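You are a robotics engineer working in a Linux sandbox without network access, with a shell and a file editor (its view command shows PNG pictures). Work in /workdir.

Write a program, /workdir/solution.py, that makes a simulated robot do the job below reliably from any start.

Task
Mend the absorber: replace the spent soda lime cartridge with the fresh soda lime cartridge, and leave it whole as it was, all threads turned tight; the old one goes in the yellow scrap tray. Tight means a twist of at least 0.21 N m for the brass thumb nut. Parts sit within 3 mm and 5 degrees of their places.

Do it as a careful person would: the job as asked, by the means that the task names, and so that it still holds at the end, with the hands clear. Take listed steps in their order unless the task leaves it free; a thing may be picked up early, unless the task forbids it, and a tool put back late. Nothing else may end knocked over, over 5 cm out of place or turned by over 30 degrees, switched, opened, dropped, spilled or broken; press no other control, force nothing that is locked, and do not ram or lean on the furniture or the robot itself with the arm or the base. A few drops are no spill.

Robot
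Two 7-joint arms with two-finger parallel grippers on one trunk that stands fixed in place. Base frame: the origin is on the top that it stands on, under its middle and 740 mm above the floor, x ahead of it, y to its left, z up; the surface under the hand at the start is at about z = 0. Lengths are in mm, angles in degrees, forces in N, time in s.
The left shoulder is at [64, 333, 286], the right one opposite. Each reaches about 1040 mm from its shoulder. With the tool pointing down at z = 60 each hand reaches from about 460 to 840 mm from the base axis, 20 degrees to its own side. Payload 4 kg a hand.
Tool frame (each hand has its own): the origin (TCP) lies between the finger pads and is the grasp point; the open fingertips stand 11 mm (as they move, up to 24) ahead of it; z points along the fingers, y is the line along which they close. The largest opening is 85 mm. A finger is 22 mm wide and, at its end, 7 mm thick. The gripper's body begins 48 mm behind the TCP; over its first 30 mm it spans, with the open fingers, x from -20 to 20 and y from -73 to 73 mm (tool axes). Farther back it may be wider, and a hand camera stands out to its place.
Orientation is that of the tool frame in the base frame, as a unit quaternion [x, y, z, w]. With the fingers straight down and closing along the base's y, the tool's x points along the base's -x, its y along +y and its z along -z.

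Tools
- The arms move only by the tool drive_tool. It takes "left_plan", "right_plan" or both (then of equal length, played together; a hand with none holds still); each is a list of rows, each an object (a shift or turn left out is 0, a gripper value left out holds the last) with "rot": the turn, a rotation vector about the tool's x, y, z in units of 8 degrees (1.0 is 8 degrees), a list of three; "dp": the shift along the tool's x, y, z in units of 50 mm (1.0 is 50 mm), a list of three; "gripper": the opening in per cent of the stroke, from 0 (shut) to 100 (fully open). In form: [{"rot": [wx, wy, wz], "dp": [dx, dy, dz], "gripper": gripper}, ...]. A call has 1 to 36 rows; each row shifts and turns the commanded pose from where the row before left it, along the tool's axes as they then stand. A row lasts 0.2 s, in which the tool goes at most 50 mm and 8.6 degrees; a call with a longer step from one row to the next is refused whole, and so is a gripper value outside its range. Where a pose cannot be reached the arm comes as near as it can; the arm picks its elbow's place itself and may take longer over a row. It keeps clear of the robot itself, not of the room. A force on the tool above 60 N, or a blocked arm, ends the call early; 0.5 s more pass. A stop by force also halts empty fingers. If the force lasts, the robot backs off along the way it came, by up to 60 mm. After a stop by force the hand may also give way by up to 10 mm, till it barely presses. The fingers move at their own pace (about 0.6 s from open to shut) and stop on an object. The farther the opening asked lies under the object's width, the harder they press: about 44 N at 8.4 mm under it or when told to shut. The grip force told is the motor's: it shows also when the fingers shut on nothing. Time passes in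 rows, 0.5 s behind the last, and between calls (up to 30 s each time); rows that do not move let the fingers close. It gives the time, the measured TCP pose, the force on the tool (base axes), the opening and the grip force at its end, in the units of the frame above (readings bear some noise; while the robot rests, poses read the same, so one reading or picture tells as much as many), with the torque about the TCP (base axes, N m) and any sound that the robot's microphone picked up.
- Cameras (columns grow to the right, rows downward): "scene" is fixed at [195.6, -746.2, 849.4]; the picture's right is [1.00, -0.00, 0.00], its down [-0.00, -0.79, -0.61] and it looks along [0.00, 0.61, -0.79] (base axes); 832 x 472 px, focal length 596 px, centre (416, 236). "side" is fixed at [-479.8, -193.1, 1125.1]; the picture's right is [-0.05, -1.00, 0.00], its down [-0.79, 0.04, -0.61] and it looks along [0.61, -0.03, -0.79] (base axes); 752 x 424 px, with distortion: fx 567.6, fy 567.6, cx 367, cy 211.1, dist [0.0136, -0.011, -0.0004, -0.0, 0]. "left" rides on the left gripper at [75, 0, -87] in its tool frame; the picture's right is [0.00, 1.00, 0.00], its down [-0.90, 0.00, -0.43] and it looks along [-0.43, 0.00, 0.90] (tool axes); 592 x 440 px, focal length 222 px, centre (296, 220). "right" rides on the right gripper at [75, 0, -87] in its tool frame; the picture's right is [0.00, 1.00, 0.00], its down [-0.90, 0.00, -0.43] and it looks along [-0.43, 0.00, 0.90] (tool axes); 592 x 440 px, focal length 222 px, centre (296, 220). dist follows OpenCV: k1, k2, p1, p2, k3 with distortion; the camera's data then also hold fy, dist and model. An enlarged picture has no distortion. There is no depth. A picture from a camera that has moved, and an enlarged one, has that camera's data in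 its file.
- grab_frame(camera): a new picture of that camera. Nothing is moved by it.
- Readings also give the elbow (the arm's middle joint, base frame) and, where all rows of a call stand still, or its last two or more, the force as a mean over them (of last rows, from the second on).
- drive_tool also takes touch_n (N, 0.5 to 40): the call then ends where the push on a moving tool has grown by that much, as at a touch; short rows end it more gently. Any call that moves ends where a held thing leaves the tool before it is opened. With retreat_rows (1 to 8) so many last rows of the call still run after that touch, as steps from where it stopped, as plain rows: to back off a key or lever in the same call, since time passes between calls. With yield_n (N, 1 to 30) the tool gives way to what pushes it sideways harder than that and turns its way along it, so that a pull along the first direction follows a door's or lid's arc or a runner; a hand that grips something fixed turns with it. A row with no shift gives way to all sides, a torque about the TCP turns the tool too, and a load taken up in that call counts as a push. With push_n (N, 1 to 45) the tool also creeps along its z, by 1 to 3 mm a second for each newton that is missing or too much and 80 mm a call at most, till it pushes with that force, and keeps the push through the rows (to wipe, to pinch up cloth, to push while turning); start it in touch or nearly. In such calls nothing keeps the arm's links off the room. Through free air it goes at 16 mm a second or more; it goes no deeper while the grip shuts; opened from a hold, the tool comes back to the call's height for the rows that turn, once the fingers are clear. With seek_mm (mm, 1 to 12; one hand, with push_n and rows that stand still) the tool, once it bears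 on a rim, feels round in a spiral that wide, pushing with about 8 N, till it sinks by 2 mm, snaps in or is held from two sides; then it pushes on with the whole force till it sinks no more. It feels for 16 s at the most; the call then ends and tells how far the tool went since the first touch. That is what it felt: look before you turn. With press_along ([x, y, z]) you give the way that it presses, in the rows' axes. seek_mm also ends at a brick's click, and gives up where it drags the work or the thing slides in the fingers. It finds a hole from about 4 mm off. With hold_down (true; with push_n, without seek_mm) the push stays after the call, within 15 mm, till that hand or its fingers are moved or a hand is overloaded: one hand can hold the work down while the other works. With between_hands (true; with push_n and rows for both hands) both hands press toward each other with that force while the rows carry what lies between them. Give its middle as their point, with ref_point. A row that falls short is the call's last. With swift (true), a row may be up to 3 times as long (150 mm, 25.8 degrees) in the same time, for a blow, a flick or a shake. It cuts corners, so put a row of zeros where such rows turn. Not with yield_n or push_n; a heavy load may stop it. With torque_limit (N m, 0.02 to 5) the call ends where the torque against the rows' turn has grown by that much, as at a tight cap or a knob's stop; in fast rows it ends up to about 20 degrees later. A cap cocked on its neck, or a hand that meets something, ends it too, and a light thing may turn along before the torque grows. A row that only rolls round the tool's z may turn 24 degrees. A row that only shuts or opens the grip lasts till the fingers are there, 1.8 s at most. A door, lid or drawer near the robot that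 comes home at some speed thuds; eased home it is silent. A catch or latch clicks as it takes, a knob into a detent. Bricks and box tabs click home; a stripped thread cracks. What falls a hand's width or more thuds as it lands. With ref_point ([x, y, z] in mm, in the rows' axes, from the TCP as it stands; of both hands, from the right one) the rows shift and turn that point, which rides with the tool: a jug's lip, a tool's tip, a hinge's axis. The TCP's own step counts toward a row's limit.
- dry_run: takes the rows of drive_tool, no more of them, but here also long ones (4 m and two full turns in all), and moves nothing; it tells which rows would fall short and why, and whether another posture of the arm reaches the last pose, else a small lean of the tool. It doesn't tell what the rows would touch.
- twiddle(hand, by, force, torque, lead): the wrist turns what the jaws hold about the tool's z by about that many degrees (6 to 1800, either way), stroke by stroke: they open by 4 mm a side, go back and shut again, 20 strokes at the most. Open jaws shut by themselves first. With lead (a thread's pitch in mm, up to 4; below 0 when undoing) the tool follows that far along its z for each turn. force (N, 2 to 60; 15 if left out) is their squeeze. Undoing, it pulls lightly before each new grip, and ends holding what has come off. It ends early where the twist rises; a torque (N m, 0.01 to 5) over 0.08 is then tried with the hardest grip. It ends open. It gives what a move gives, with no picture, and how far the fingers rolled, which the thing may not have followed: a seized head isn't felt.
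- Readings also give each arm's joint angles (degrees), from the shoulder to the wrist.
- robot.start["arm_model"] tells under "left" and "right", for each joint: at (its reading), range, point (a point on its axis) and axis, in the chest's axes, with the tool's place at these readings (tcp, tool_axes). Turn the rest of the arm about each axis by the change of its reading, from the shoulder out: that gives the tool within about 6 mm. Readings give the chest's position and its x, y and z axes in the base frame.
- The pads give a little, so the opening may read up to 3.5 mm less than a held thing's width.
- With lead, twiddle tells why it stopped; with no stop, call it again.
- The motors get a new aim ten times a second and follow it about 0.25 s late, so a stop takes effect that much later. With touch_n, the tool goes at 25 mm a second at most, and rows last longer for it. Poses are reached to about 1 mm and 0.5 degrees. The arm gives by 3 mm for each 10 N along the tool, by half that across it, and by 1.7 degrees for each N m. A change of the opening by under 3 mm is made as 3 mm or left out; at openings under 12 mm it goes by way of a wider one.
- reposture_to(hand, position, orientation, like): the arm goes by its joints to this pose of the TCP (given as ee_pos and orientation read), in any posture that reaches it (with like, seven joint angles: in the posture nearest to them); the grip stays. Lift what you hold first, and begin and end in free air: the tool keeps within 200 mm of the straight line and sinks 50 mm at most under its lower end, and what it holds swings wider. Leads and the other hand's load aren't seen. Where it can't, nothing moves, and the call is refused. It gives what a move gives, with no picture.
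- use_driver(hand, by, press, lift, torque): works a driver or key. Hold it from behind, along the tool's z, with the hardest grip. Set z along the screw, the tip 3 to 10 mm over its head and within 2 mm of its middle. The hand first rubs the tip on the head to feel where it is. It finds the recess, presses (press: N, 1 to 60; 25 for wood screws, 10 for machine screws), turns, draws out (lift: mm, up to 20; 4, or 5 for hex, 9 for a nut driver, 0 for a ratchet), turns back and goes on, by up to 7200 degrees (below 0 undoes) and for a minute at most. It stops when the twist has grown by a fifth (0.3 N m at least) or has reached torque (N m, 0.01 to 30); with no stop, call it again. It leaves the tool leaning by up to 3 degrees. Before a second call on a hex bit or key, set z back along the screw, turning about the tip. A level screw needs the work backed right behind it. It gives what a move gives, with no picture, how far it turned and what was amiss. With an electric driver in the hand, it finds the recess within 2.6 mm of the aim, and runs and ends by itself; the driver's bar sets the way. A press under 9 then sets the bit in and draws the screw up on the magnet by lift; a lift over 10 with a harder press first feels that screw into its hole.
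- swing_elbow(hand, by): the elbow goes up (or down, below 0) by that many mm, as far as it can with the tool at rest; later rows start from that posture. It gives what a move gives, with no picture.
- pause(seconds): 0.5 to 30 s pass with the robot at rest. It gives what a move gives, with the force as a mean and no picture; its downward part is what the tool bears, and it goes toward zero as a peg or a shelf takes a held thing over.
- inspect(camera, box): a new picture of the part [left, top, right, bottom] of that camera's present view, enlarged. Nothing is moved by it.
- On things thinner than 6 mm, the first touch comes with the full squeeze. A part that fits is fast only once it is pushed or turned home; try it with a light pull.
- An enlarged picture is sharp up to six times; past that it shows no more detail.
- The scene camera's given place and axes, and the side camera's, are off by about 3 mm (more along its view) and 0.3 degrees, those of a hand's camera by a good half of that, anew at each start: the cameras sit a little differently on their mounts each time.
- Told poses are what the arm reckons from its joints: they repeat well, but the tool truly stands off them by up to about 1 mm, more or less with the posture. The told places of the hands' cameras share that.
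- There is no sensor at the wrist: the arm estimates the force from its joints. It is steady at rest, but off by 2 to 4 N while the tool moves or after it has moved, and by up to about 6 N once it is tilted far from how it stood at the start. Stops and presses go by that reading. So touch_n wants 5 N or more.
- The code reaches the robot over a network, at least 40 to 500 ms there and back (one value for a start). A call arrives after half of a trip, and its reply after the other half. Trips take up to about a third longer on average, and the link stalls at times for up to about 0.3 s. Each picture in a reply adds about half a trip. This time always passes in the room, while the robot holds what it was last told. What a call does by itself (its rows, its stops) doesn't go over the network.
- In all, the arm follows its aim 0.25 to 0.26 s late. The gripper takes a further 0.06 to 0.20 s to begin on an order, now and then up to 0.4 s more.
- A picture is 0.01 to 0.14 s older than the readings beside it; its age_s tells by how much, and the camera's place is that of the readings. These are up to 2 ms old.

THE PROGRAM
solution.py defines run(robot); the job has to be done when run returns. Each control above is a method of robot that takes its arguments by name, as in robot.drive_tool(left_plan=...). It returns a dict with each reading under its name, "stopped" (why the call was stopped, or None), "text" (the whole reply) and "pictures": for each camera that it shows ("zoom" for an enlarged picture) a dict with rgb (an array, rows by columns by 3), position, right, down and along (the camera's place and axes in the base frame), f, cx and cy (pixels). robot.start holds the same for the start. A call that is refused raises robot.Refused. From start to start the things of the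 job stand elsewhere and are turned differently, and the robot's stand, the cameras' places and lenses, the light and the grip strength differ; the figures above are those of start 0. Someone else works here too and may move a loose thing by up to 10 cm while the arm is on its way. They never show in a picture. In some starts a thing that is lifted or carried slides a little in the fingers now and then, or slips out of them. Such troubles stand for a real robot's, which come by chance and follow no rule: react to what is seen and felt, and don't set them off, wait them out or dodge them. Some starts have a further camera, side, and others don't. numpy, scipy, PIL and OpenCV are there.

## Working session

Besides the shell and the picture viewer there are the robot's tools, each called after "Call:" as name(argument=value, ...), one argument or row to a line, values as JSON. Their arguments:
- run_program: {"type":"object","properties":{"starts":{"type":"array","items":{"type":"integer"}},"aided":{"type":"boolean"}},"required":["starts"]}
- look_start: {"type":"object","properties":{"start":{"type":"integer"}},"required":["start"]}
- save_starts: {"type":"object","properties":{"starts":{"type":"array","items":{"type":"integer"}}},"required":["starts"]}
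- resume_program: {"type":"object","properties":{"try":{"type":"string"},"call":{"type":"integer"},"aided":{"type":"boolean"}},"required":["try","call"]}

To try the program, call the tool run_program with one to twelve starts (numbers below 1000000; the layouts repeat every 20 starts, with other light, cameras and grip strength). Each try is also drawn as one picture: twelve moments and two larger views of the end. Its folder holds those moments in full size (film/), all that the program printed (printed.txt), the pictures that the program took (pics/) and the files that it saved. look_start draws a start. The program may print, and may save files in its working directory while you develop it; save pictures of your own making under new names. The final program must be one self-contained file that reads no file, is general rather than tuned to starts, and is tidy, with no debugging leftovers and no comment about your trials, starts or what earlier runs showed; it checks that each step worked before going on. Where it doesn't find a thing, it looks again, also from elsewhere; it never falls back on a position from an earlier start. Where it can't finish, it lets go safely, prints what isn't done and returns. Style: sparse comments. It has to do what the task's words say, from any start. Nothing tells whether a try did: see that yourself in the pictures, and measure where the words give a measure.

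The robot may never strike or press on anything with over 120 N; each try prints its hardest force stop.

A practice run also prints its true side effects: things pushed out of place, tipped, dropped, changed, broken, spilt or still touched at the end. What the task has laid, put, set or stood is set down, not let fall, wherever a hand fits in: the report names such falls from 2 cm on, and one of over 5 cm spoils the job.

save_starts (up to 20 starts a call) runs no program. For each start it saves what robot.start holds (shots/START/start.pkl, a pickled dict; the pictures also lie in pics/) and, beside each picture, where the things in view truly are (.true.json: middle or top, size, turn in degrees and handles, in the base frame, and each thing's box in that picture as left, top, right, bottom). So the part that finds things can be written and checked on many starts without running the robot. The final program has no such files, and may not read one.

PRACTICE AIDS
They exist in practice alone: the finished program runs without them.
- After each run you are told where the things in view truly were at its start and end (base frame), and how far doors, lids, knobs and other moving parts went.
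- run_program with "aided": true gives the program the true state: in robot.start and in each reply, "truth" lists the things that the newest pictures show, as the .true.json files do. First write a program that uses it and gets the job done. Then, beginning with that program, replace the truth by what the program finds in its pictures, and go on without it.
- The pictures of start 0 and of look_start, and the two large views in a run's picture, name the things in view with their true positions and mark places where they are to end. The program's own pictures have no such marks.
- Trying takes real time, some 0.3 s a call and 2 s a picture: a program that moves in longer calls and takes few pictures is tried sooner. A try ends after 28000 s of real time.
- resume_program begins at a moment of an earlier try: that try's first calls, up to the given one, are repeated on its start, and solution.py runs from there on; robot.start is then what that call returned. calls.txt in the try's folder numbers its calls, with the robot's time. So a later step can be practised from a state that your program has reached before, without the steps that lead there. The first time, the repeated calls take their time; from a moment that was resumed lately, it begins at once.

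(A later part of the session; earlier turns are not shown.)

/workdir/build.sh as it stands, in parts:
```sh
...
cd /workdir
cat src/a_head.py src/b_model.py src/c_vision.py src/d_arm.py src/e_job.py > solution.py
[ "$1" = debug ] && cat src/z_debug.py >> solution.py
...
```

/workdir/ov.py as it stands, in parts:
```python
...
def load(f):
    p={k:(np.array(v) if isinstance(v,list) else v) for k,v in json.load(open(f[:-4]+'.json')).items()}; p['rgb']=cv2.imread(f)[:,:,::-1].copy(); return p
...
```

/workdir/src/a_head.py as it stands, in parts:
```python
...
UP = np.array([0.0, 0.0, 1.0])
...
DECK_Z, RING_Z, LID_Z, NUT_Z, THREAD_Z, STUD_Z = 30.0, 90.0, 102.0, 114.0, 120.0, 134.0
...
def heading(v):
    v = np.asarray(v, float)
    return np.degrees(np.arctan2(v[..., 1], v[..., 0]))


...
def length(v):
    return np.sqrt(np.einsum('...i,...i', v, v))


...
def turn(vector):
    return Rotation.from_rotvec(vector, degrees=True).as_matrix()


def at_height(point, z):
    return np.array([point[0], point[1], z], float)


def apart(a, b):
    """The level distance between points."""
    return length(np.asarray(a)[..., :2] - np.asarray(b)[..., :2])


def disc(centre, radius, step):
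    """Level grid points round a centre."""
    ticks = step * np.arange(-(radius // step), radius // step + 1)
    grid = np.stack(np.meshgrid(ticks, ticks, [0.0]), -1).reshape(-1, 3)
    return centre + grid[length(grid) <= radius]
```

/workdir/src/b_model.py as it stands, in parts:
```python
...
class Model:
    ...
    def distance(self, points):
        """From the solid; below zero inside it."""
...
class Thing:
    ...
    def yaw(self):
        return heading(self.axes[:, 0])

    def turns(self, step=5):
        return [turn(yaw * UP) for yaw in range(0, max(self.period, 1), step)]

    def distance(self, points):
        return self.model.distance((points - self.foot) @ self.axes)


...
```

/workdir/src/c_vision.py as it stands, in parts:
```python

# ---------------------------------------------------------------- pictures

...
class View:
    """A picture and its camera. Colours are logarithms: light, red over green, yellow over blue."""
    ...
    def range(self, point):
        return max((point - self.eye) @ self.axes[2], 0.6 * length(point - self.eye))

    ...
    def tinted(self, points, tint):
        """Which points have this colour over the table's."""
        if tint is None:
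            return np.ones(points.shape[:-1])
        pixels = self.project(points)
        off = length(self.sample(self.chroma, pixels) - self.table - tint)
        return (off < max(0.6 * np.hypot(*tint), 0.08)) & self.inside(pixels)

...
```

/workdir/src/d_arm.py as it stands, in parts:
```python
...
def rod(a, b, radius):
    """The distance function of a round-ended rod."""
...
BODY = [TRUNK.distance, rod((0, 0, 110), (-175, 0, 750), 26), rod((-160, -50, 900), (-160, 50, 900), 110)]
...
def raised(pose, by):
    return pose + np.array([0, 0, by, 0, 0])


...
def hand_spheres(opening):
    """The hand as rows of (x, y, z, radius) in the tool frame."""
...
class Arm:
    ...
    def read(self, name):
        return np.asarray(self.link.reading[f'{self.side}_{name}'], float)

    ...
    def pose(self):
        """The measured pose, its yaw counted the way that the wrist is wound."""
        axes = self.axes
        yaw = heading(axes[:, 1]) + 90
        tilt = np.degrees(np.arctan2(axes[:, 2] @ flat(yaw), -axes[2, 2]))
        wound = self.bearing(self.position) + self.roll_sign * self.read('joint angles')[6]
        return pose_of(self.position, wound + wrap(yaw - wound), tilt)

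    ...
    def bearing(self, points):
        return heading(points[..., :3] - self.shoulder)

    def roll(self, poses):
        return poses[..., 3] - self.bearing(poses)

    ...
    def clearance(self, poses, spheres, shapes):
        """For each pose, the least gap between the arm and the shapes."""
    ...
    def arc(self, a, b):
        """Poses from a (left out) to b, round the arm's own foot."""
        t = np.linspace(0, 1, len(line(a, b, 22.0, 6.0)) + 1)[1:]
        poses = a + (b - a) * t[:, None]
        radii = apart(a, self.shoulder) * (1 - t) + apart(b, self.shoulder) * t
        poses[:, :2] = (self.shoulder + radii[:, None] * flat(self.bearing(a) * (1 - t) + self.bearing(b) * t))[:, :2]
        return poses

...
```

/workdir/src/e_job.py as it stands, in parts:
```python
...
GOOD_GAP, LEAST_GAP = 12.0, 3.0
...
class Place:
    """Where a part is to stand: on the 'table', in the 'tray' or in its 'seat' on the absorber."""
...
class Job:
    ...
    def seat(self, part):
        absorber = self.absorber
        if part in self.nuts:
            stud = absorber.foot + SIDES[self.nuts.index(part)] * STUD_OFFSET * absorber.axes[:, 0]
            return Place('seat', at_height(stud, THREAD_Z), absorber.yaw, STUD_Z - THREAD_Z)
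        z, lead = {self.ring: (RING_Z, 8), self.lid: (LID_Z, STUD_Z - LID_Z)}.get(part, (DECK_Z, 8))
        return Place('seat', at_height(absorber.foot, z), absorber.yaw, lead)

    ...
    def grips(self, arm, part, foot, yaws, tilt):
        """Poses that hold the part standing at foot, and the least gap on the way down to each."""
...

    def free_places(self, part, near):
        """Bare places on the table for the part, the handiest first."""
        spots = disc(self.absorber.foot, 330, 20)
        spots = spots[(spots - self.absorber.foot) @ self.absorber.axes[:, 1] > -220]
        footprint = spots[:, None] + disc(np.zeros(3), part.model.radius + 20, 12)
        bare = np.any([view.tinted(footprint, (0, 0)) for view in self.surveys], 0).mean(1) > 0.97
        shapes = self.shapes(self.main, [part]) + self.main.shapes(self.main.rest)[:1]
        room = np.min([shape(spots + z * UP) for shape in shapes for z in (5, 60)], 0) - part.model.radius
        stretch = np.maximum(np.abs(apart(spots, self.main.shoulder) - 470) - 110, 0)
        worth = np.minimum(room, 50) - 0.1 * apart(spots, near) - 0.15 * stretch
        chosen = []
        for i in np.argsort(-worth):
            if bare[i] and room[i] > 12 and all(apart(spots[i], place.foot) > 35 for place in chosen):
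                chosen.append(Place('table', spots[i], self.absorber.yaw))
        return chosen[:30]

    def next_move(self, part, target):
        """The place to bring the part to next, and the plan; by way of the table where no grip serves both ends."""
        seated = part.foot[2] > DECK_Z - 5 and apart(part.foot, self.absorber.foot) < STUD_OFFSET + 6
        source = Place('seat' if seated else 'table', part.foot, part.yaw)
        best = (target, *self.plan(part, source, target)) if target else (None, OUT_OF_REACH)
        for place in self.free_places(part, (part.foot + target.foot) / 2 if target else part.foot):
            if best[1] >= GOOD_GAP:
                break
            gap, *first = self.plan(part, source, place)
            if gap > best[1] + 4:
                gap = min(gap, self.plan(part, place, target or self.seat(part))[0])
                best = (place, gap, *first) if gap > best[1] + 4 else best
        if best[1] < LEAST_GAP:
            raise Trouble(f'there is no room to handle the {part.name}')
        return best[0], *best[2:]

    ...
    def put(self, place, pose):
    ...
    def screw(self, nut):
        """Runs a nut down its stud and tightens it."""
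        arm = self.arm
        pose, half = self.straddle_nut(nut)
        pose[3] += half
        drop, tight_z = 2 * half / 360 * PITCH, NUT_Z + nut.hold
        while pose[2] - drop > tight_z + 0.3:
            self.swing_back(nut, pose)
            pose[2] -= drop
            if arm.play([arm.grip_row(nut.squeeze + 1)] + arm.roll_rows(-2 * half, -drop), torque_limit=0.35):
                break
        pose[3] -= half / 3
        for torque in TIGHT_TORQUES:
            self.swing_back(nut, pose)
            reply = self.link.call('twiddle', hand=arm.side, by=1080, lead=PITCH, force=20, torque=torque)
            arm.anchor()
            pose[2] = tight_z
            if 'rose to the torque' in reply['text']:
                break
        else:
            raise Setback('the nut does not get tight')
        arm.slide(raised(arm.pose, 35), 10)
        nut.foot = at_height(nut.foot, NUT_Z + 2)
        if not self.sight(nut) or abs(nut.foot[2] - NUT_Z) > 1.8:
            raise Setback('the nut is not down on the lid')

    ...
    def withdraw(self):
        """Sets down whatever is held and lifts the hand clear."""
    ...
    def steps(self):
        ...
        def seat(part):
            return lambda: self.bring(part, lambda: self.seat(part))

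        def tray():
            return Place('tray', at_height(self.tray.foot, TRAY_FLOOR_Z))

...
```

View /workdir/start0/pics/000_scene.png

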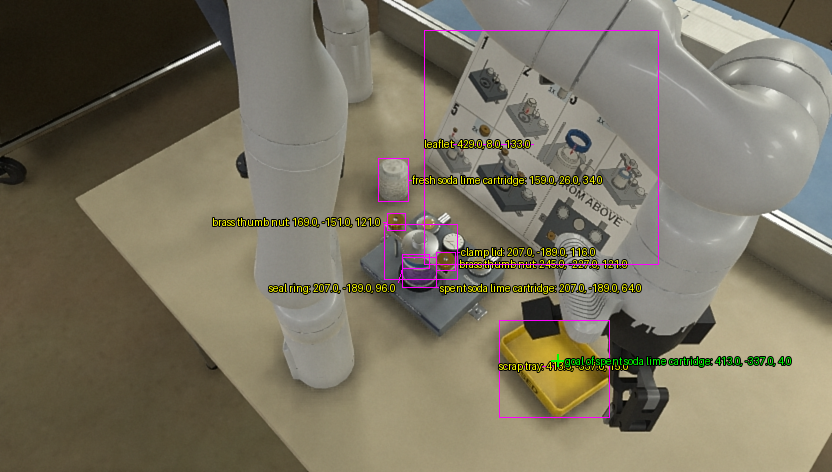

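```bash
cd /workdir && cat t_ik.py | head -80; cat t_plan.py | head -50; cat vt.py; cat pk.py; cat ov.py | head -30; ls shots/0 shots/0/pics; python3 -c "
import json;d=json.load(open('shots/0/pics/000_scene.true.json'));print(json.dumps(d)[:3000])"
```

```text
from t_plan import *
rb=Rb(); rb.start=pickle.load(open('shots/18/start.pkl','rb')); M=rb.start['arm_model']['left']
P=np.array(M['point'])+rb.start['chest position']; AX=np.array(M['axis']); Q0=np.array(M['at']); TCP=np.array(M['tcp'])+rb.start['chest position']; R0=np.array(M['tool_axes']).T
def fk(q):
    R=np.eye(3); t=np.zeros(3); ps=[];ax=[]
    for p,a,d in zip(P,AX,q-Q0):
        ps.append(R@p+t); ax.append(R@a); S=turn(a*d); t=t+R@(p-S@p); R=R@S
    return np.array(ps),np.array(ax),R@TCP+t,R@R0
def track(q,poses,W=np.ones(7),k=0):
    for ps in poses:
        Rg=tool_axes(ps)
        for it in range(3):
            p,a,x,R=fk(q); J=np.vstack([np.cross(a,x-p).T/1000,a.T])
            e=np.r_[(ps[:3]-x)/1000,Rotation.from_matrix(Rg@R.T).as_rotvec()]
            q=q+np.degrees(W*(J.T@np.linalg.solve(J*W@J.T+1e-6*np.eye(6),e)))
    return q
q=np.array([65.8,29.3,-7.,54.3,3.6,96.6,18.5]); print(fk(q)[2], fk(q)[0][3])
a=np.array([242.1,-153.1,380,-90,0]); b=np.array([302.4,-154.1,199.5,0,0]); c=np.array([302.4,-154.1,199.5,-90,0])
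for W in (np.ones(7),np.array([1,1,1,1,2,2,2.]),np.array([.5,1,1,1,1,1,1])):
    q1=track(q,line(a,b,10,3),W); q2=track(q1,line(b,c,10,3),W); print(q1,q2)
print('want [70.6 36.5 13.3 75.6 -8.8 69.1 -56.7] [57.7 36.6 -9.8 75.4 6.3 68.3 22.3]')
q=track(q,line(a,np.array([133.4,-44.7,141,-229,0]),10,3)); print(q)
for y in (-150,-79,0,71): print(y, track(q,line(np.array([133.4,-44.7,141,-229,0]),np.array([133.4,-44.7,141,y,0]),10,3)))
import pickle, json, glob, numpy as np
exec(open('src/a_head.py').read()+open('old/b_geom.py').read())
np.set_printoptions(suppress=True, precision=1, linewidth=200)
class Rb: pass
def truth(i):
    T={}
    for f in glob.glob(f'shots/{i}/pics/*.true.json'):
        for t in json.load(open(f))['things']:
            if t['name']=='leaflet' and t['yaw']>0: continue
            T[t['name']]=t
    return T
if __name__=='__main__':
  for i in range(20):
    rb=Rb(); rb.start=pickle.load(open(f'shots/{i}/start.pkl','rb')); L=Link(rb); T=truth(i)
    C=np.array(T['clamp lid']['centre']); yaw=T['clamp lid']['yaw']; A=turn((0,0,yaw))
    loc=lambda p:((np.array(p)-C)@A)[:2]
    out=[]
    for s in ('left','right'):
        a=Arm(L,s); e,w,f=a.posture(a.pose[None]); out.append((a.pose[3:], a.roll_sign, a.read('joint angles')[6], f))
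    print(i,'fresh',loc(T['fresh soda lime cartridge']['centre']),'tray',loc(T['yellow scrap tray']['top']),'leaf',loc(T['leaflet']['centre']),T['leaflet']['yaw']-yaw, out if i in (0,11) else '')
  a=Arm(L,'left')
  for rho in (-150,-60,0,60,150):
    for tilt in (-20,0,30):
        p=pose_of((200,-150,100),a.bearing((200,-150,0))+rho,tilt); print(rho,tilt,a.posture(p[None]))
import pickle, json, glob, time, sys, copy, numpy as np
exec(open('src/a_head.py').read()+open('src/b_model.py').read()+open('src/c_vision.py').read()+open('src/d_arm.py').read())
from pk import loadx
from mont import mont
np.set_printoptions(suppress=True, precision=2, linewidth=200)
def overlay(pic, view, pts, col=(0,255,0), k=1, im=None):
    if im is None:
        im=pic['rgb'][:,:,::-1].copy()
        if k!=1: im=cv2.resize(im,None,fx=k,fy=k,interpolation=cv2.INTER_CUBIC)
    for p in view.project(pts):
        if abs(p).max()<5000: cv2.circle(im,tuple(((p+0.5)*k*16-8).astype(int)),12,col,-1,cv2.LINE_AA,4)
    return im
def things(d,name): return [t for t in d['truth'] if t['name']==name]
CAL={'007_start14':([171.41,-83.08,0],-44.88,[0.67,-1.73,-2.86]),'007_start16':([171.37,-83.08,0],-44.9,[0.97,0.44,-0.77]),'007_start21':([170.78,-82.92,0],-45.09,[3.18,-0.1,-4.99])}
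def cview(run,n):
    d=loadx(run,n); return d,View(d['pic'],d['axes']@np.array(CAL[run][2]),np.array(TAB[run]))
def plan(d,v,C,yaw,z,lo,hi,k=3,grid=10):
    us=np.arange(lo[0],hi[0],1/k); vs=np.arange(hi[1],lo[1],-1/k); U,V=np.meshgrid(us,vs)
    P=np.stack([U,V,U*0+z],-1)@turn((0,0,yaw)).T+C
    im=View.sample(d['pic']['rgb'][:,:,::-1].copy(),v.project(P)); im=cv2.convertScaleAbs(im,alpha=1.3)
    for u in range(int(np.ceil(lo[0]/grid))*grid,hi[0],grid):
        for w in range(int(np.ceil(lo[1]/grid))*grid,hi[1],grid):
            cv2.circle(im,(int((u-lo[0])*k),int((hi[1]-w)*k)),2 if u%50==0 and w%50==0 else 1,(0,0,255) if u%50==0 and w%50==0 else (0,255,0),-1)
    return im

TAB={'007_start14':(.11,.35),'007_start16':(.05,.23),'007_start21':(.08,.26)}
def parts():
    return dict(nut=Part('nut',NUT,BRASS,(9,15),27,27.5,20,42),lid=Part('lid',LID,GREY,(21,12),38.5,24,14,42,180),ring=Part('ring',RING,BLUE,(24,12),22.3,56,52,72),
      old=Part('old',SPENT,PURPLE,(10,68),52,56,47,76),new=Part('new',FRESH,GREY,(15,68),52,56,47,76),tray=Thing('tray',TRAY,YELLOW,(45,15),180))
import pickle, glob, sys, cv2, numpy as np
from mont import mont
def loadx(run, n):
    return pickle.load(open(glob.glob(f'runs/{run}/x{n:03d}_*.pkl')[0],'rb'))
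if __name__=='__main__':
    ims=[]
    for n in sys.argv[3:]:
        d=loadx(sys.argv[1],int(n)); im=d['pic']['rgb'][:,:,::-1].copy(); cv2.putText(im,n+d['tag'],(5,20),0,0.7,(0,0,255),2); ims.append(im)
    mont(ims,'v/a.png',int(sys.argv[2]))
import json, cv2, numpy as np, sys
from xbase import down
from tri import proj
from mont import mont
def load(f):
    p={k:(np.array(v) if isinstance(v,list) else v) for k,v in json.load(open(f[:-4]+'.json')).items()}; p['rgb']=cv2.imread(f)[:,:,::-1].copy(); return p
if __name__=='__main__':
    import glob
    fs=sorted(glob.glob('runs/006_start18/pics/*zoom.png'))[:5]
    poses=[([302.4,-154.1,199.5],0)]*2+[([302.5,-153.1,199.7],-90.3)]*2+[([302.5,-154.3,199.9],-89.6)]
    ims=[]
    for k,(f,(P,yaw)) in enumerate(zip(fs,poses)):
        p=load(f); im=cv2.convertScaleAbs(p['rgb'][:,:,::-1],alpha=1.8); R=down(yaw)
        ax=0 if k in(0,1) else 1
        if k in (1,): ax=0
        if k in (3,4,2): ax=0 if k==3 else 1
        for a in range(-100,121,20):
            L=np.zeros((2,3));L[:,ax]=a;L[:,2]=[20,-200]; cv2.polylines(im,[proj(p,P+L@R.T).astype(np.int32)],False,(0,255,0) if a else (0,0,255))
        for z in range(-200,21,20):
            L=np.zeros((2,3));L[:,ax]=[-100,120];L[:,2]=z; cv2.polylines(im,[proj(p,P+L@R.T).astype(np.int32)],False,(0,255,0) if z else (0,0,255))
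        ims.append(im)
    mont(ims,'v/a.png',2)
shots/0:
pics
start.pkl

shots/0/pics:
000_left.json
000_left.png
000_left.true.json
000_right.json
000_right.png
000_right.true.json
000_scene.json
000_scene.png
000_scene.true.json
000_side.json
000_side.png
000_side.true.json
{"time_s": 0.0, "things": [{"name": "fresh soda lime cartridge", "centre": [159.0, 26.0, 34.0], "size": [56.0, 56.0, 68.0], "yaw": -154.0, "tilt": 0, "foot_top_z": [0.0, 68.0], "box": [378, 158, 408, 201]}, {"name": "seal ring", "centre": [207.0, -189.0, 96.0], "size": [56.0, 56.0, 12.0], "yaw": -45.0, "tilt": 0, "foot_top_z": [90.0, 102.0], "box": [402, 254, 429, 268]}, {"name": "clamp lid", "centre": [207.0, -189.0, 116.0], "size": [134.0, 58.0, 29.0], "yaw": -45.0, "tilt": 0, "foot_top_z": [102.0, 131.0], "box": [384, 224, 457, 279]}, {"name": "brass thumb nut", "centre": [169.0, -151.0, 121.0], "size": [28.0, 28.0, 15.0], "yaw": -45.0, "tilt": 0, "foot_top_z": [114.0, 129.0], "box": [387, 213, 405, 230]}, {"name": "brass thumb nut", "centre": [245.0, -227.0, 121.0], "size": [28.0, 28.0, 15.0], "yaw": -45.0, "tilt": 0, "foot_top_z": [114.0, 129.0], "box": [436, 252, 455, 270]}, {"name": "spent soda lime cartridge", "centre": [207.0, -189.0, 64.0], "size": [56.0, 56.0, 68.0], "yaw": -45.0, "tilt": 0, "foot_top_z": [30.0, 98.0], "box": [402, 257, 436, 287]}, {"name": "yellow scrap tray", "top": [413.0, -337.0, 4.0], "size": [134.0, 104.0], "yaw": -57.0}, {"name": "leaflet", "centre": [429.0, 8.0, 133.0], "size": [420.0, 193.0, 265.0], "yaw": -48.0, "tilt": 0, "foot_top_z": [0.0, 265.0], "box": [424, 30, 658, 264]}, {"name": "scrap tray", "centre": [413.0, -337.0, 15.0], "size": [140.0, 110.0, 30.0], "yaw": -57.0, "tilt": 0, "foot_top_z": [0.0, 30.0], "box": [499, 320, 609, 417]}]}
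```

```bash
cd /workdir && cat > fake.py <<'EOF'
"""Kinematic stand-in: true vision, exact moves, min-norm IK."""
import pickle, json, glob, sys, time, traceback, numpy as np
src=''.join(open(f'src/{n}.py').read() for n in 'a_head b_model c_vision d_arm e_job'.split())
open('v/_sol.py','w').write(src); sys.path.insert(0,'v')
import _sol as S
from _sol import *
np.set_printoptions(suppress=True, precision=0, linewidth=200)
def truth(i):
    T={}
    for f in glob.glob(f'shots/{i}/pics/*.true.json'):
        for t in json.load(open(f))['things']:
            if t['name']=='leaflet' and t['yaw']>0: continue
            T[t['name']]=t
    return T
class Kin:
    def __init__(s,start,side):
        M=start['arm_model'][side]; c=np.array(start['chest position'])
        s.P=np.array(M['point'])+c; s.AX=np.array(M['axis']); s.Q0=np.array(M['at'],float); s.TCP=np.array(M['tcp'])+c; s.R0=np.array(M['tool_axes']).T
        s.q=s.Q0.copy(); s.x,s.R=s.fk(s.q)[2:]; s.w=85.; s.held=None; s.lim=np.array(M['range'],float)
    def fk(s,q):
        R=np.eye(3); t=np.zeros(3); ps=[];ax=[]
        for p,a,d in zip(s.P,s.AX,q-s.Q0):
            ps.append(R@p+t); ax.append(R@a); T=turn(a*d); t=t+R@(p-T@p); R=R@T
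        return np.array(ps),np.array(ax),R@s.TCP+t,R@s.R0
    def ik(s):
        for it in range(3):
            p,a,x,R=s.fk(s.q); J=np.vstack([np.cross(a,x-p).T/1000,a.T])
            e=np.r_[(s.x-x)/1000,Rotation.from_matrix(s.R@R.T).as_rotvec()]
            s.q=s.q+np.degrees(J.T@np.linalg.solve(J@J.T+1e-6*np.eye(6),e))
        s.J=J; s.pts=p
    def swing(s,by):
        s.ik(); z0=s.pts[3][2]
        for _ in range(60):
            n=np.linalg.svd(s.J)[2][-1]; z=s.pts[3][2]; d=s.fk(s.q+0.1*n)[0][3][2]-z
            s.q=s.q+2*n*np.sign(d*by); s.ik()
            if abs(s.pts[3][2]-z0)>=abs(by) or (s.pts[3][2]-z)*np.sign(by)<0.02: break
class Fake:
    class Refused(Exception): pass
    def __init__(s,i):
        s.start=pickle.load(open(f'shots/{i}/start.pkl','rb')); s.T=truth(i); s.k={a:Kin(s.start,a) for a in ('left','right')}; s.t=0; s.calls=0; s.pics=0; s.swings=0
        s.worst=(1e9,''); s.job=None; s.step=''; s.qmax=np.zeros(7); s.turned={}
        for k in s.k.values(): k.ik()
    def reply(s,stopped=None,text=''):
        s.calls+=1; s.t+=0.4; r=dict(t=s.t,stopped=stopped,text=text)
        for a,k in s.k.items():
            r.update({a+'_ee_pos':k.x.copy(),a+'_orientation':Rotation.from_matrix(k.R).as_quat(),a+'_gripper_width':k.w,a+'_grip_force':30 if k.held else 0,a+'_joint angles':k.q.copy(),a+'_elbow':k.pts[3],a+'_wrist_force':np.zeros(3),a+'_moment':np.zeros(3)})
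        return r
    def check(s,a,k):
        p=k.pts; t=np.linspace(0,1,8)[:,None]; pts=np.vstack([p[2]+t*(p[3]-p[2]),p[3]+t*(p[5]-p[3]),p[5]+0.6*t*(k.x-p[5])])
        o=s.k['left' if a=='right' else 'right'].pts; ox=s.k['left' if a=='right' else 'right'].x
        sh=dict(mast=BODY[1],head=BODY[2],up=rod(o[1],o[3],48),fore=rod(o[3],o[5],48),hand=rod(o[5],ox,48),base=rod(o[0]*(1,1,0),o[1],48))
        for n,f in sh.items():
            g=f(pts).min()-46
            if g<s.worst[0]: s.worst=(round(g),n,a,s.step[:18])
        s.qmax=np.maximum(s.qmax,abs(k.q))
    def drive_tool(s,left_plan=None,right_plan=None,touch_n=None,push_n=None,seek_mm=None,torque_limit=None):
        a='left' if left_plan else 'right'; k=s.k[a]; rows=left_plan or right_plan; assert 1<=len(rows)<=36
        s.t+=0.5
        for r in rows:
            dp=np.array(r.get('dp',[0,0,0]))*50; rot=np.array(r.get('rot',[0,0,0]))*8
            assert length(dp)<=50.01 and (length(rot)<=8.6 or (abs(rot[:2]).max()==0 and length(rot)<=24)),r
            s.t+=max(0.2,length(dp)/25 if touch_n else 0)
            x=k.x+k.R@dp
            if k.held:
                h=k.held; foot=x+h.off; R=k.R@turn(rot); onstud=h in s.job.nuts and min(apart(foot,s.job.seat(n).foot) for n in s.job.nuts)<3
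                if onstud:
                    s.turned[h]=s.turned.get(h,0)-rot[2]
                    if s.turned[h]<2350 and dp[2]<-1 and touch_n: return s.reply('touch')
                floor=THREAD_Z if onstud else s.job.seat(h).foot[2] if apart(foot,s.C)<3 else 4 if s.job.tray.distance(at_height(foot,10))<0 else 0
                if touch_n and dp[2]>0 and foot[2]<floor: k.x=x+(floor-foot[2])*UP; s.true[h]=k.x+h.off; k.ik(); return s.reply('touch')
                s.true[h]=foot; s.yaw[h]=s.yaw[h]+heading(R[:,1])-heading(k.R[:,1])
            k.x=x; k.R=k.R@turn(rot); k.ik(); s.check(a,k)
            if 'gripper' in r:
                assert 0<=r['gripper']<=100
                k.w=r['gripper']*0.85; k.held=None; s.t+=0.5*(len(r)==1)
                for p in s.job.loose[1:]:
                    if length(s.true[p]+p.hold*UP-k.x)<6 and k.w<p.width: k.w=p.width-1; k.held=p; p.off=s.true[p]-k.x
        return s.reply()
    def swing_elbow(s,hand,by): s.k[hand].swing(by); s.t+=2; s.swings+=1; return s.reply()
    def twiddle(s,hand,by,lead,force,torque):
        k=s.k[hand]; k.w=41; s.t+=12
        for n in s.job.nuts:
            if apart(s.true[n],k.x)<3: s.true[n][2]=NUT_Z
        k.R=k.R@turn(60*UP); k.ik(); return s.reply(None,'rose to the torque')
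    def inspect(s,camera,box):
        s.pics+=1; s.t+=0.3; r=s.reply(); r['pictures']={'zoom':s.start['pictures'][camera]}; return r
def go(i,verbose=False):
    rb=Fake(i); job=rb.job=Job(rb); T=rb.T; C=rb.C=at_height(T['clamp lid']['centre'],0); yaw=T['clamp lid']['yaw']; A=turn(yaw*UP)
    rb.true={job.absorber:C,job.tray:at_height(T['scrap tray']['centre'],0),job.fresh:at_height(T['fresh soda lime cartridge']['centre'],0),job.spent:C+30*UP,job.ring:C+90*UP,job.lid:C+102*UP,
      job.nuts[0]:C-54*A[:,0]+114*UP,job.nuts[1]:C+54*A[:,0]+114*UP,job.leaflet:np.array(T['leaflet']['centre'])}
    rb.yaw={t:yaw for t in rb.true}; rb.yaw[job.tray]=T['scrap tray']['yaw']; rb.yaw[job.leaflet]=T['leaflet']['yaw']
    def fsearch(views,thing,feet,turns,step,**k):
        ok=apart(feet,rb.true[thing]).min()<3*step
        return (0.9 if ok else 0), rb.true[thing].copy(), turn(rb.yaw[thing]*UP)@(turn((60,0,0)) if thing is job.leaflet else np.eye(3))
    S.search=fsearch; S.fit=lambda d,s,r:np.zeros(len(s)); View.agreement=lambda *a:1; View.tinted=lambda s,p,t:np.ones(p.shape[:-1]); View.usual_chroma=lambda *a:np.zeros(2)
    log=[]; put=Job.put
    def lput(self,place,pose):
        log.append(f'{self.arm.load.name[:4]}{self.arm.side[0].upper()}>{place.kind[:2]}'+(str((place.foot-C)@A)[1:-4].replace('.','') if place.kind=='table' else '')+(f't{pose[4]:.0f}' if abs(pose[4])>1 else '')); put(self,place,pose)
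    job.put=lput.__get__(job)
    sn=Job.straddle_nut
    def lsn(self,n): r=sn(self,n); log.append(f'h{r[1]:.0f}'); return r
    job.straddle_nut=lsn.__get__(job)
    t0=time.process_time(); res='ok'
    try:
        for name,step in job.steps():
            rb.step=name; step()
            if verbose: print(name,round(rb.t))
        job.withdraw()
    except (Trouble,Setback) as e: res=f'FAIL {name}: {e}'
    except Exception: res='EXC'; traceback.print_exc()
    print(i,res,'t',round(rb.t),'cpu',round(time.process_time()-t0),'calls',rb.calls,'pics',rb.pics,'sw',rb.swings,'worst',rb.worst,'q',rb.qmax[[1,2,3,5,6]]); print('   ',' '.join(' '.join(log).split()),flush=True)
    return job
if __name__=='__main__':
    for i in map(int,sys.argv[1:]): go(i)
EOF
timeout 500 python3 fake.py 0 11
```

```text
0 FAIL take off the lid: there is no room to handle the clamp lid t 313 cpu 5 calls 103 pics 15 sw 2 worst (36, 'base', 'left', 'take off the secon') q [ 65.  66. 121.  99. 152.]
    h100 thumL>ta-113 170 h100 thumL>ta 85 -113
11 ok t 865 cpu 6 calls 331 pics 58 sw 10 worst (51, 'base', 'right', 'tighten the first ') q [ 64.  68. 138. 116. 183.]
    h100 thumR>ta 28 -113 h100 thumR>ta170 -28 clamR>ta 141 -141 sealR>ta127 184 spenL>tr fresR>ta -71 -127 t24 fresR>se sealR>se clamR>se thumR>se h100 thumR>se h100
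```

```bash
cd /workdir && cat > t2.py <<'EOF'
from fake import *
job=go(0)
rb=job.link.robot
print(rb.start['arm_model']['left']['range'])
lid=job.lid; arm=job.main
print(arm.shoulder,lid.foot,lid.yaw,arm.bearing(lid.foot))
poses,gaps=job.grips(arm,lid,lid.foot,lid.yaw+np.array([0,180]),0); print(poses,gaps,arm.roll(poses))
for p in job.free_places(lid,lid.foot)[:8]:
    print(p.foot,job.grips(arm,lid,p.foot,lid.yaw+np.array([0,180]),0)[1])
EOF
python3 t2.py
```

```text
0 FAIL take off the lid: there is no room to handle the clamp lid t 313 cpu 5 calls 103 pics 15 sw 2 worst (36, 'base', 'left', 'take off the secon') q [ 65.  66. 121.  99. 152.]
    h100 thumL>ta-113 170 h100 thumL>ta 85 -113
[[-175.0, 175.0], [-126.0, 126.0], [-175.0, 175.0], [2.0, 145.0], [-175.0, 175.0], [-117.0, 117.0], [-175.0, 175.0]]
[ 60. 330. 286.] [ 207. -189.  102.] -45.00000000000001 -74.19170299417952
[[ 207. -189.  140.  -45.    0.]
 [ 207. -189.  140. -225.    0.]] [47. 47.] [  29. -151.]
[ -13. -169.    0.] [-35. -35.]
[ -53. -189.    0.] [-56. -56.]
[ -93. -189.    0.] [-79. -79.]
[ -93. -149.    0.] [-61. -61.]
[ -53. -149.    0.] [-58. -58.]
[ -53. -229.    0.] [-46. -46.]
[ -13. -209.    0.] [-28. -28.]
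[  27. -189.    0.] [-8. -8.]
```

```bash
cd /workdir && python3 - <<'EOF'
import re
s=open('src/e_job.py').read()
a=s.index('    def free_places'); b=s.index('    def next_move')
s=s[:a]+'''    def free_places(self, part, near):
        """Bare places on the table that the main arm can reach, the handiest first."""
        arm, shapes = self.main, self.shapes(self.main, [part])
        spots = disc(self.absorber.foot, 420, 18)
        spots = spots[(np.abs(apart(spots, arm.shoulder) - 490) < 230) & (self.leaflet.distance(spots) > 30)]
        footprint = spots[:, None] + disc(np.zeros(3), part.model.radius + 15, 12)
        spots = spots[np.any([view.tinted(footprint, (0, 0)) for view in self.surveys], 0).mean(1) > 0.97]
        if not len(spots):
            return []
        reach = np.max([arm.clearance(np.c_[spots + part.hold * UP, arm.bearing(spots) + roll, 0 * spots[:, 0]],
                                      hand_spheres(part.spread), shapes) for roll in range(-150, 151, 60)], 0)
        options = []
        for axes in part.turns(45):
            rim = spots[:, None] + part.model.tops[::3, 0] @ (self.absorber.axes @ axes).T
            room = np.min([shape(rim).min(1) for shape in shapes + arm.shapes(arm.rest)[:1]], 0)
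            stretch = np.maximum(np.abs(apart(spots, arm.shoulder) - 470) - 110, 0)
            worth = np.minimum(room, 45) + np.minimum(reach, 25) - 0.1 * apart(spots, near) - 0.15 * stretch
            options += [(worth[i], Place('table', spots[i], heading(self.absorber.axes @ axes[:, 0])))
                        for i in np.flatnonzero((room > 14) & (reach > LEAST_GAP))]
        chosen = []
        for _, place in sorted(options, key=lambda option: -option[0]):
            if len(chosen) < 30 and all(apart(place.foot, p.foot) > 30 or place.yaw != p.yaw for p in chosen):
                chosen.append(place)
        return chosen

'''+s[b:]
open('src/e_job.py','w').write(s)
EOF
(timeout 550 python3 fake.py 0 1 2 3 4 5 6 7 8 9 > v/f1.txt 2>&1 &) ; sleep 1; timeout 550 python3 fake.py 10 11 12 13 14 15 16 17 18 19 > v/f2.txt 2>&1; sleep 5; cat v/f1.txt v/f2.txt
```

```text
spent cartridge: there is no clear way
0 ok t 824 cpu 14 calls 324 pics 58 sw 6 worst (33, 'up', 'left', 'put the lid back') q [ 66.  66. 129.  99. 152.]
    h100 thumL>ta-153 -25 h100 thumL>ta127 153 clamL>ta 89 -115 sealL>ta-13 165 spenL>trt12 spenL>ta-127 -102 t12 spenL>trt24 fresL>se sealL>se clamL>se thumL>se h100 thumL>se h100
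1 ok t 841 cpu 14 calls 327 pics 58 sw 9 worst (48, 'base', 'left', 'take off the secon') q [ 61.  50. 135.  94. 166.]
    h100 thumL>ta 13 -115 h100 thumL>ta 89 -115 clamL>ta 178 -127 sealL>ta -0 178 spenL>tr fresL>ta -0 178 t-12 fresL>se sealL>se clamL>se thumL>se h100 thumL>se h100
clamp lid: there is no clear way
clamp lid: there is no clear way
clamp lid: there is no clear way
clamp lid: there is no clear way
clamp lid: there is no clear way
clamp lid: there is no clear way
clamp lid: there is no clear way
clamp lid: there is no clear way
10 FAIL take off the lid: the clamp lid could not be brought to its place t 333 cpu 9 calls 118 pics 17 sw 1 worst (36, 'base', 'left', 'take off the secon') q [ 66.  46.  98. 101. 141.]
    h100 thumL>ta-153 -51 h100 thumL>ta 38 -115 clamL>ta165 140 clamL>ta-165 115 clamL>ta-165 115 clamL>ta-165 115 clamL>ta-165 115 clamL>ta-165 115 clamL>ta-165 115 clamL>ta-165 115
spent cartridge: the other arm finds no way to its rest
spent cartridge: the other arm finds no way to its rest
spent cartridge: the other arm finds no way to its rest
spent cartridge: the other arm finds no way to its rest
spent cartridge: the other arm finds no way to its rest
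spent cartridge: the other arm finds no way to its rest
spent cartridge: the other arm finds no way to its rest
spent cartridge: the other arm finds no way to its rest
11 FAIL put the spent cartridge in the tray: the spent cartridge could not be brought to its place t 419 cpu 21 calls 169 pics 31 sw 6 worst (39, 'up', 'right', 'take off the secon') q [ 58.  42. 121.  95. 156.]
    h100 thumR>ta 76 -127 h100 thumR>ta153 -51 clamR>ta140 191 sealR>ta -13 -115
Traceback (most recent call last):
  File "/workdir/fake.py", line 114, in <module>
    for i in map(int,sys.argv[1:]): go(i)
                                    ~~^^^
  File "/workdir/fake.py", line 89, in go
    rb.true={job.absorber:C,job.tray:at_height(T['scrap tray']['centre'],0),job.fresh:at_height(T['fresh soda lime cartridge']['centre'],0),job.spent:C+30*UP,job.ring:C+90*UP,job.lid:C+102*UP,
                                               ~^^^^^^^^^^^^^^
KeyError: 'scrap tray'
```

```bash
cd /workdir && sed -i "s/T\['scrap tray'\]\['centre'\]/T['yellow scrap tray']['top']/; s/T\['scrap tray'\]\['yaw'\]/T['yellow scrap tray']['yaw']/" fake.py && cat > t2.py <<'EOF'
from fake import *
import sys
rt=Arm.route; n=[0]
def route(self,start,goal,spheres,shapes,floor):
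    r=rt(self,start,goal,spheres,shapes,floor)
    if r is None and n[0]<6:
        n[0]+=1
        print('NOROUTE',self.side,start,goal,'roll',self.roll(start),self.roll(goal),'r',apart(start,self.shoulder).round(),apart(goal,self.shoulder).round(),'floor',floor,'ends',self.clearance(np.array([start,goal]),spheres,shapes),len(spheres))
        h=max(start[2],goal[2],floor)+40
        a,b=raised(start,h-start[2]),raised(goal,h-goal[2]); P=self.arc(a,b)
        print('   ',self.clearance(P,spheres,shapes)[::3],[int(np.argmin([self.clearance(p[None],spheres,[s])[0] for s in shapes])) for p in P[::3]])
    return r
Arm.route=route
for i in sys.argv[1:]: n[0]=0; go(int(i))
EOF
python3 t2.py 0 10 11 2>&1 | grep -v "no clear way\|finds no way"; cat v/f1.txt | tail -n +6
```

```text
NOROUTE left [ 207. -189.  196.  -75.   12.] [ 413. -337.  101.  -60.   12.] roll -0.808283036158798 2.1177243515874125 r 540.0 755.0 floor 137.0 ends [22. 16.] 102
    [ 47.  47.  76. 132.] [8, 8, 8, 8]
NOROUTE left [  45. -171.  112. -135.   12.] [ 413. -337.  116.  -75.   12.] roll -43.28576201884789 -12.882275648412588 r 501.0 755.0 floor 0 ends [42. 65.] 49
    [   21.   -22.    -3.    46.    67.   102. -1000.] [5, 3, 3, 3, 8, 8, 0]
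NOROUTE left [  45. -171.  112. -135.   12.] [ 413. -337.  116.  -90.   12.] roll -43.28576201884789 -27.882275648412588 r 501.0 755.0 floor 0 ends [42. 65.] 49
    [   22.   -20.    -8.    44.    61.    96. -1000.] [5, 3, 3, 3, 8, 8, 0]
NOROUTE left [  45. -171.  112. -135.   12.] [ 413. -337.  116.  -60.   12.] roll -43.28576201884789 2.1177243515874125 r 501.0 755.0 floor 0 ends [42. 65.] 49
    [ 21. -23.   3.  48.  74. 105. 105.] [5, 3, 3, 3, 8, 10, 10]
0 ok t 824 cpu 15 calls 324 pics 58 sw 6 worst (33, 'up', 'left', 'put the lid back') q [ 66.  66. 129.  99. 152.]
    h100 thumL>ta-153 -25 h100 thumL>ta127 153 clamL>ta 89 -115 sealL>ta-13 165 spenL>trt12 spenL>ta-127 -102 t12 spenL>trt24 fresL>se sealL>se clamL>se thumL>se h100 thumL>se h100
NOROUTE left [ 242. -224.  200.  -45.    0.] [  62. -206.   98. -225.    0.] roll 26.810421096871806 -135.22439485602064 r 583.0 536.0 floor 0 ends [62.  9.] 49
    [85. 69. 64. 36.  4. -2.  2.  2.  2. -0.] [3, 3, 3, 3, 3, 3, 5, 5, 5, 5]
NOROUTE left [ 242. -224.  183.  -45.    0.] [ 458. -242.   64. -135.    0.] roll 26.810422151148146 -79.82771622874293 r 583.0 697.0 floor 123.5 ends [ 7. 17.] 104
    [   47.    47.    55.    84. -1000.] [8, 8, 8, 8, 0]
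NOROUTE left [ 242. -224.  190.  -45.    0.] [ 206.  -26.   64. -120.    0.] roll 26.810422745971024 -52.30161557450742 r 583.0 385.0 floor 123.5 ends [ 15. -12.] 104
    [55. 55. 56. 70. 71.] [8, 8, 8, 8, 9]
NOROUTE left [ 242. -224.  195.  -45.    0.] [ 206.  -26.   64. -120.    0.] roll 26.810423298663785 -52.30161557450742 r 583.0 385.0 floor 123.5 ends [ 20. -12.] 104
    [60. 60. 61. 74. 74.] [8, 8, 8, 8, 9]
NOROUTE left [ 242. -224.  200.  -45.    0.] [ 206.  -26.   64. -120.    0.] roll 26.810423819758952 -52.30161557450742 r 583.0 385.0 floor 123.5 ends [ 25. -12.] 104
    [65. 65. 66. 78. 76.] [8, 8, 8, 8, 9]
NOROUTE left [ 242. -224.  205.  -45.    0.] [ 206.  -26.   64. -120.    0.] roll 26.810424317155906 -52.30161557450742 r 583.0 385.0 floor 123.5 ends [ 30. -12.] 104
    [70. 70. 71. 82. 79.] [8, 8, 8, 8, 9]
10 FAIL take off the lid: the clamp lid could not be brought to its place t 333 cpu 10 calls 118 pics 17 sw 1 worst (36, 'base', 'left', 'take off the secon') q [ 66.  46.  98. 101. 141.]
    h100 thumL>ta-153 -51 h100 thumL>ta 38 -115 clamL>ta165 140 clamL>ta-165 115 clamL>ta-165 115 clamL>ta-165 115 clamL>ta-165 115 clamL>ta-165 115 clamL>ta-165 115 clamL>ta-165 115
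NOROUTE right [199. 272.  54.  90.  -0.] [  60. -630.  400.   38.    0.] roll 13.00156777061575 127.81827389114785 r 618.0 300.0 floor 330 ends [ 29. 204.] 49
    [-1000. -1000. -1000. -1000. -1000.   155.   177.   233.   285.   287.   287.   286.   263.   230.] [0, 0, 0, 0, 0, 9, 9, 9, 1, 1, 1, 2, 2, 2]
NOROUTE right [199. 272. 114.  90.  -0.] [  60. -630.  400.   38.    0.] roll 13.00156756530555 127.81827389114785 r 618.0 300.0 floor 330 ends [ 33. 204.] 49
    [-1000. -1000. -1000. -1000. -1000.   156.   177.   233.   285.   287.   287.   286.   263.   230.] [0, 0, 0, 0, 0, 9, 9, 9, 1, 1, 1, 2, 2, 2]
NOROUTE right [199. 272. 190.  90.  -0.] [  60. -630.  400.   38.    0.] roll 13.001567249048918 127.81827389114785 r 618.0 300.0 floor 330 ends [ 33. 204.] 49
    [-1000. -1000. -1000. -1000. -1000.   156.   177.   233.   285.   287.   287.   286.   263.   230.] [0, 0, 0, 0, 0, 9, 9, 9, 1, 1, 1, 2, 2, 2]
NOROUTE right [199. 272. 195.  90.  -0.] [  60. -630.  400.   38.    0.] roll 13.001567057945977 127.81827389114785 r 618.0 300.0 floor 330 ends [ 33. 204.] 49
    [-1000. -1000. -1000. -1000. -1000.   156.   177.   233.   285.   287.   287.   286.   263.   230.] [0, 0, 0, 0, 0, 9, 9, 9, 1, 1, 1, 2, 2, 2]
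NOROUTE right [199. 272. 200.  90.  -0.] [  60. -630.  400.   38.    0.] roll 13.001566937242046 127.81827389114785 r 618.0 300.0 floor 330 ends [ 33. 204.] 49
    [-1000. -1000. -1000. -1000. -1000.   156.   177.   233.   285.   287.   287.   286.   263.   230.] [0, 0, 0, 0, 0, 9, 9, 9, 1, 1, 1, 2, 2, 2]
NOROUTE right [199. 272. 205.  90.  -0.] [  60. -630.  400.   38.    0.] roll 13.001566856137543 127.81827389114785 r 618.0 300.0 floor 330 ends [ 33. 204.] 49
    [-1000. -1000. -1000. -1000. -1000.   156.   177.   233.   285.   287.   287.   286.   263.   230.] [0, 0, 0, 0, 0, 9, 9, 9, 1, 1, 1, 2, 2, 2]
11 FAIL put the spent cartridge in the tray: the spent cartridge could not be brought to its place t 419 cpu 21 calls 169 pics 31 sw 6 worst (39, 'up', 'right', 'take off the secon') q [ 58.  42. 121.  95. 156.]
    h100 thumR>ta 76 -127 h100 thumR>ta153 -51 clamR>ta140 191 sealR>ta -13 -115
spent cartridge: there is no clear way
fresh cartridge: there is no clear way
2 ok t 850 cpu 18 calls 330 pics 59 sw 8 worst (-41, 'mast', 'left', 'seat the fresh car') q [ 96. 207. 130. 165. 147.]
    h100 thumL>ta -90 -108 h100 thumL>ta 72 -108 clamL>ta-180 -36 sealL>ta-180 108 spenL>trt12 spenL>ta-270 54 t12 spenL>trt12 fresL>se sealL>se clamL>se thumL>se h100 thumL>se h100
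clamp lid: there is no clear way
3 ok t 837 cpu 18 calls 328 pics 58 sw 6 worst (38, 'up', 'left', 'put the lid back') q [ 64.  46. 123.  98. 157.]
    h100 thumL>ta -0 178 h100 thumL>ta165 140 clamL>ta 216 -115 clamL>ta 178 -102 sealL>ta 76 178 spenL>tr fresL>ta -0 178 t12 fresL>se sealL>se clamL>se thumL>se h100 thumL>se h100
4 ok t 839 cpu 15 calls 324 pics 58 sw 7 worst (49, 'base', 'left', 'take off the secon') q [ 56.  68. 138. 125. 161.]
    h100 thumL>ta -38 -115 h100 thumL>ta 64 -115 clamL>ta-13 191 sealL>ta165 140 spenR>tr fresL>ta-89 191 t-12 fresL>se sealL>se clamL>se thumL>se h100 thumL>se h100
5 ok t 804 cpu 13 calls 307 pics 54 sw 3 worst (39, 'base', 'left', 'tighten the first ') q [ 65.  52. 113. 102. 142.]
    h100 thumL>ta 76 -127 h100 thumL>ta153 102 clamL>ta229 76 sealL>ta127 153 spenL>trt12 fresL>se sealL>se clamL>se thumL>se h100 thumL>se h100
seal ring: there is no clear way
seal ring: there is no clear way
seal ring: there is no clear way
seal ring: there is no clear way
seal ring: there is no clear way
seal ring: there is no clear way
seal ring: there is no clear way
seal ring: there is no clear way
6 FAIL take off the seal ring: the seal ring could not be brought to its place t 365 cpu 15 calls 137 pics 21 sw 2 worst (64, 'base', 'left', 'take off the secon') q [ 59.  40. 128.  97. 156.]
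    h100 thumL>ta-140 -89 h100 thumL>ta 64 -115 clamL>ta-178 51 sealL>ta 102 -178 sealL>ta 153 -102 sealL>ta 153 -102 sealL>ta 153 -102 sealL>ta 153 -102 sealL>ta 153 -102 sealL>ta 153 -102 sealL>ta 153 -102
spent cartridge: there is no clear way
spent cartridge: there is no clear way
spent cartridge: there is no clear way
spent cartridge: there is no clear way
7 FAIL put the spent cartridge in the tray: the spent cartridge could not be brought to its place t 523 cpu 22 calls 224 pics 41 sw 7 worst (50, 'up', 'left', 'put the spent cart') q [ 53.  43. 121. 100. 141.]
    h100 thumL>ta -54 -108 h100 thumL>ta 18 -108 clamL>ta-198 54 sealL>ta-144 -126 spenL>ta -18 -180 spenL>trt-24 spenL>ta -18 -180 t-24 spenL>trt-24 spenL>ta -18 -180 t-24 spenL>trt-24 spenL>ta -18 -180 t-24 spenL>trt-24
8 ok t 889 cpu 15 calls 337 pics 58 sw 16 worst (40, 'up', 'left', 'tighten the second') q [ 50.  56. 134. 106. 153.]
    h100 thumL>ta -0 -108 h100 thumL>ta 72 -108 clamL>ta-180 72 sealL>ta-288 144 spenR>trt-12 fresL>ta -18 -126 t24 fresL>se sealL>se clamL>se thumL>se h100 thumL>se h100
spent cartridge: the other arm finds no way to its rest
spent cartridge: the other arm finds no way to its rest
spent cartridge: the other arm finds no way to its rest
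spent cartridge: the other arm finds no way to its rest
spent cartridge: the other arm finds no way to its rest
spent cartridge: the other arm finds no way to its rest
spent cartridge: the other arm finds no way to its rest
spent cartridge: the other arm finds no way to its rest
9 FAIL put the spent cartridge in the tray: the spent cartridge could not be brought to its place t 400 cpu 20 calls 161 pics 31 sw 2 worst (55, 'base', 'left', 'take off the secon') q [ 60.  55. 106. 101. 147.]
    h100 thumL>ta -64 -115 h100 thumL>ta 38 -115 clamL>ta-140 -89 sealL>ta153 153
```

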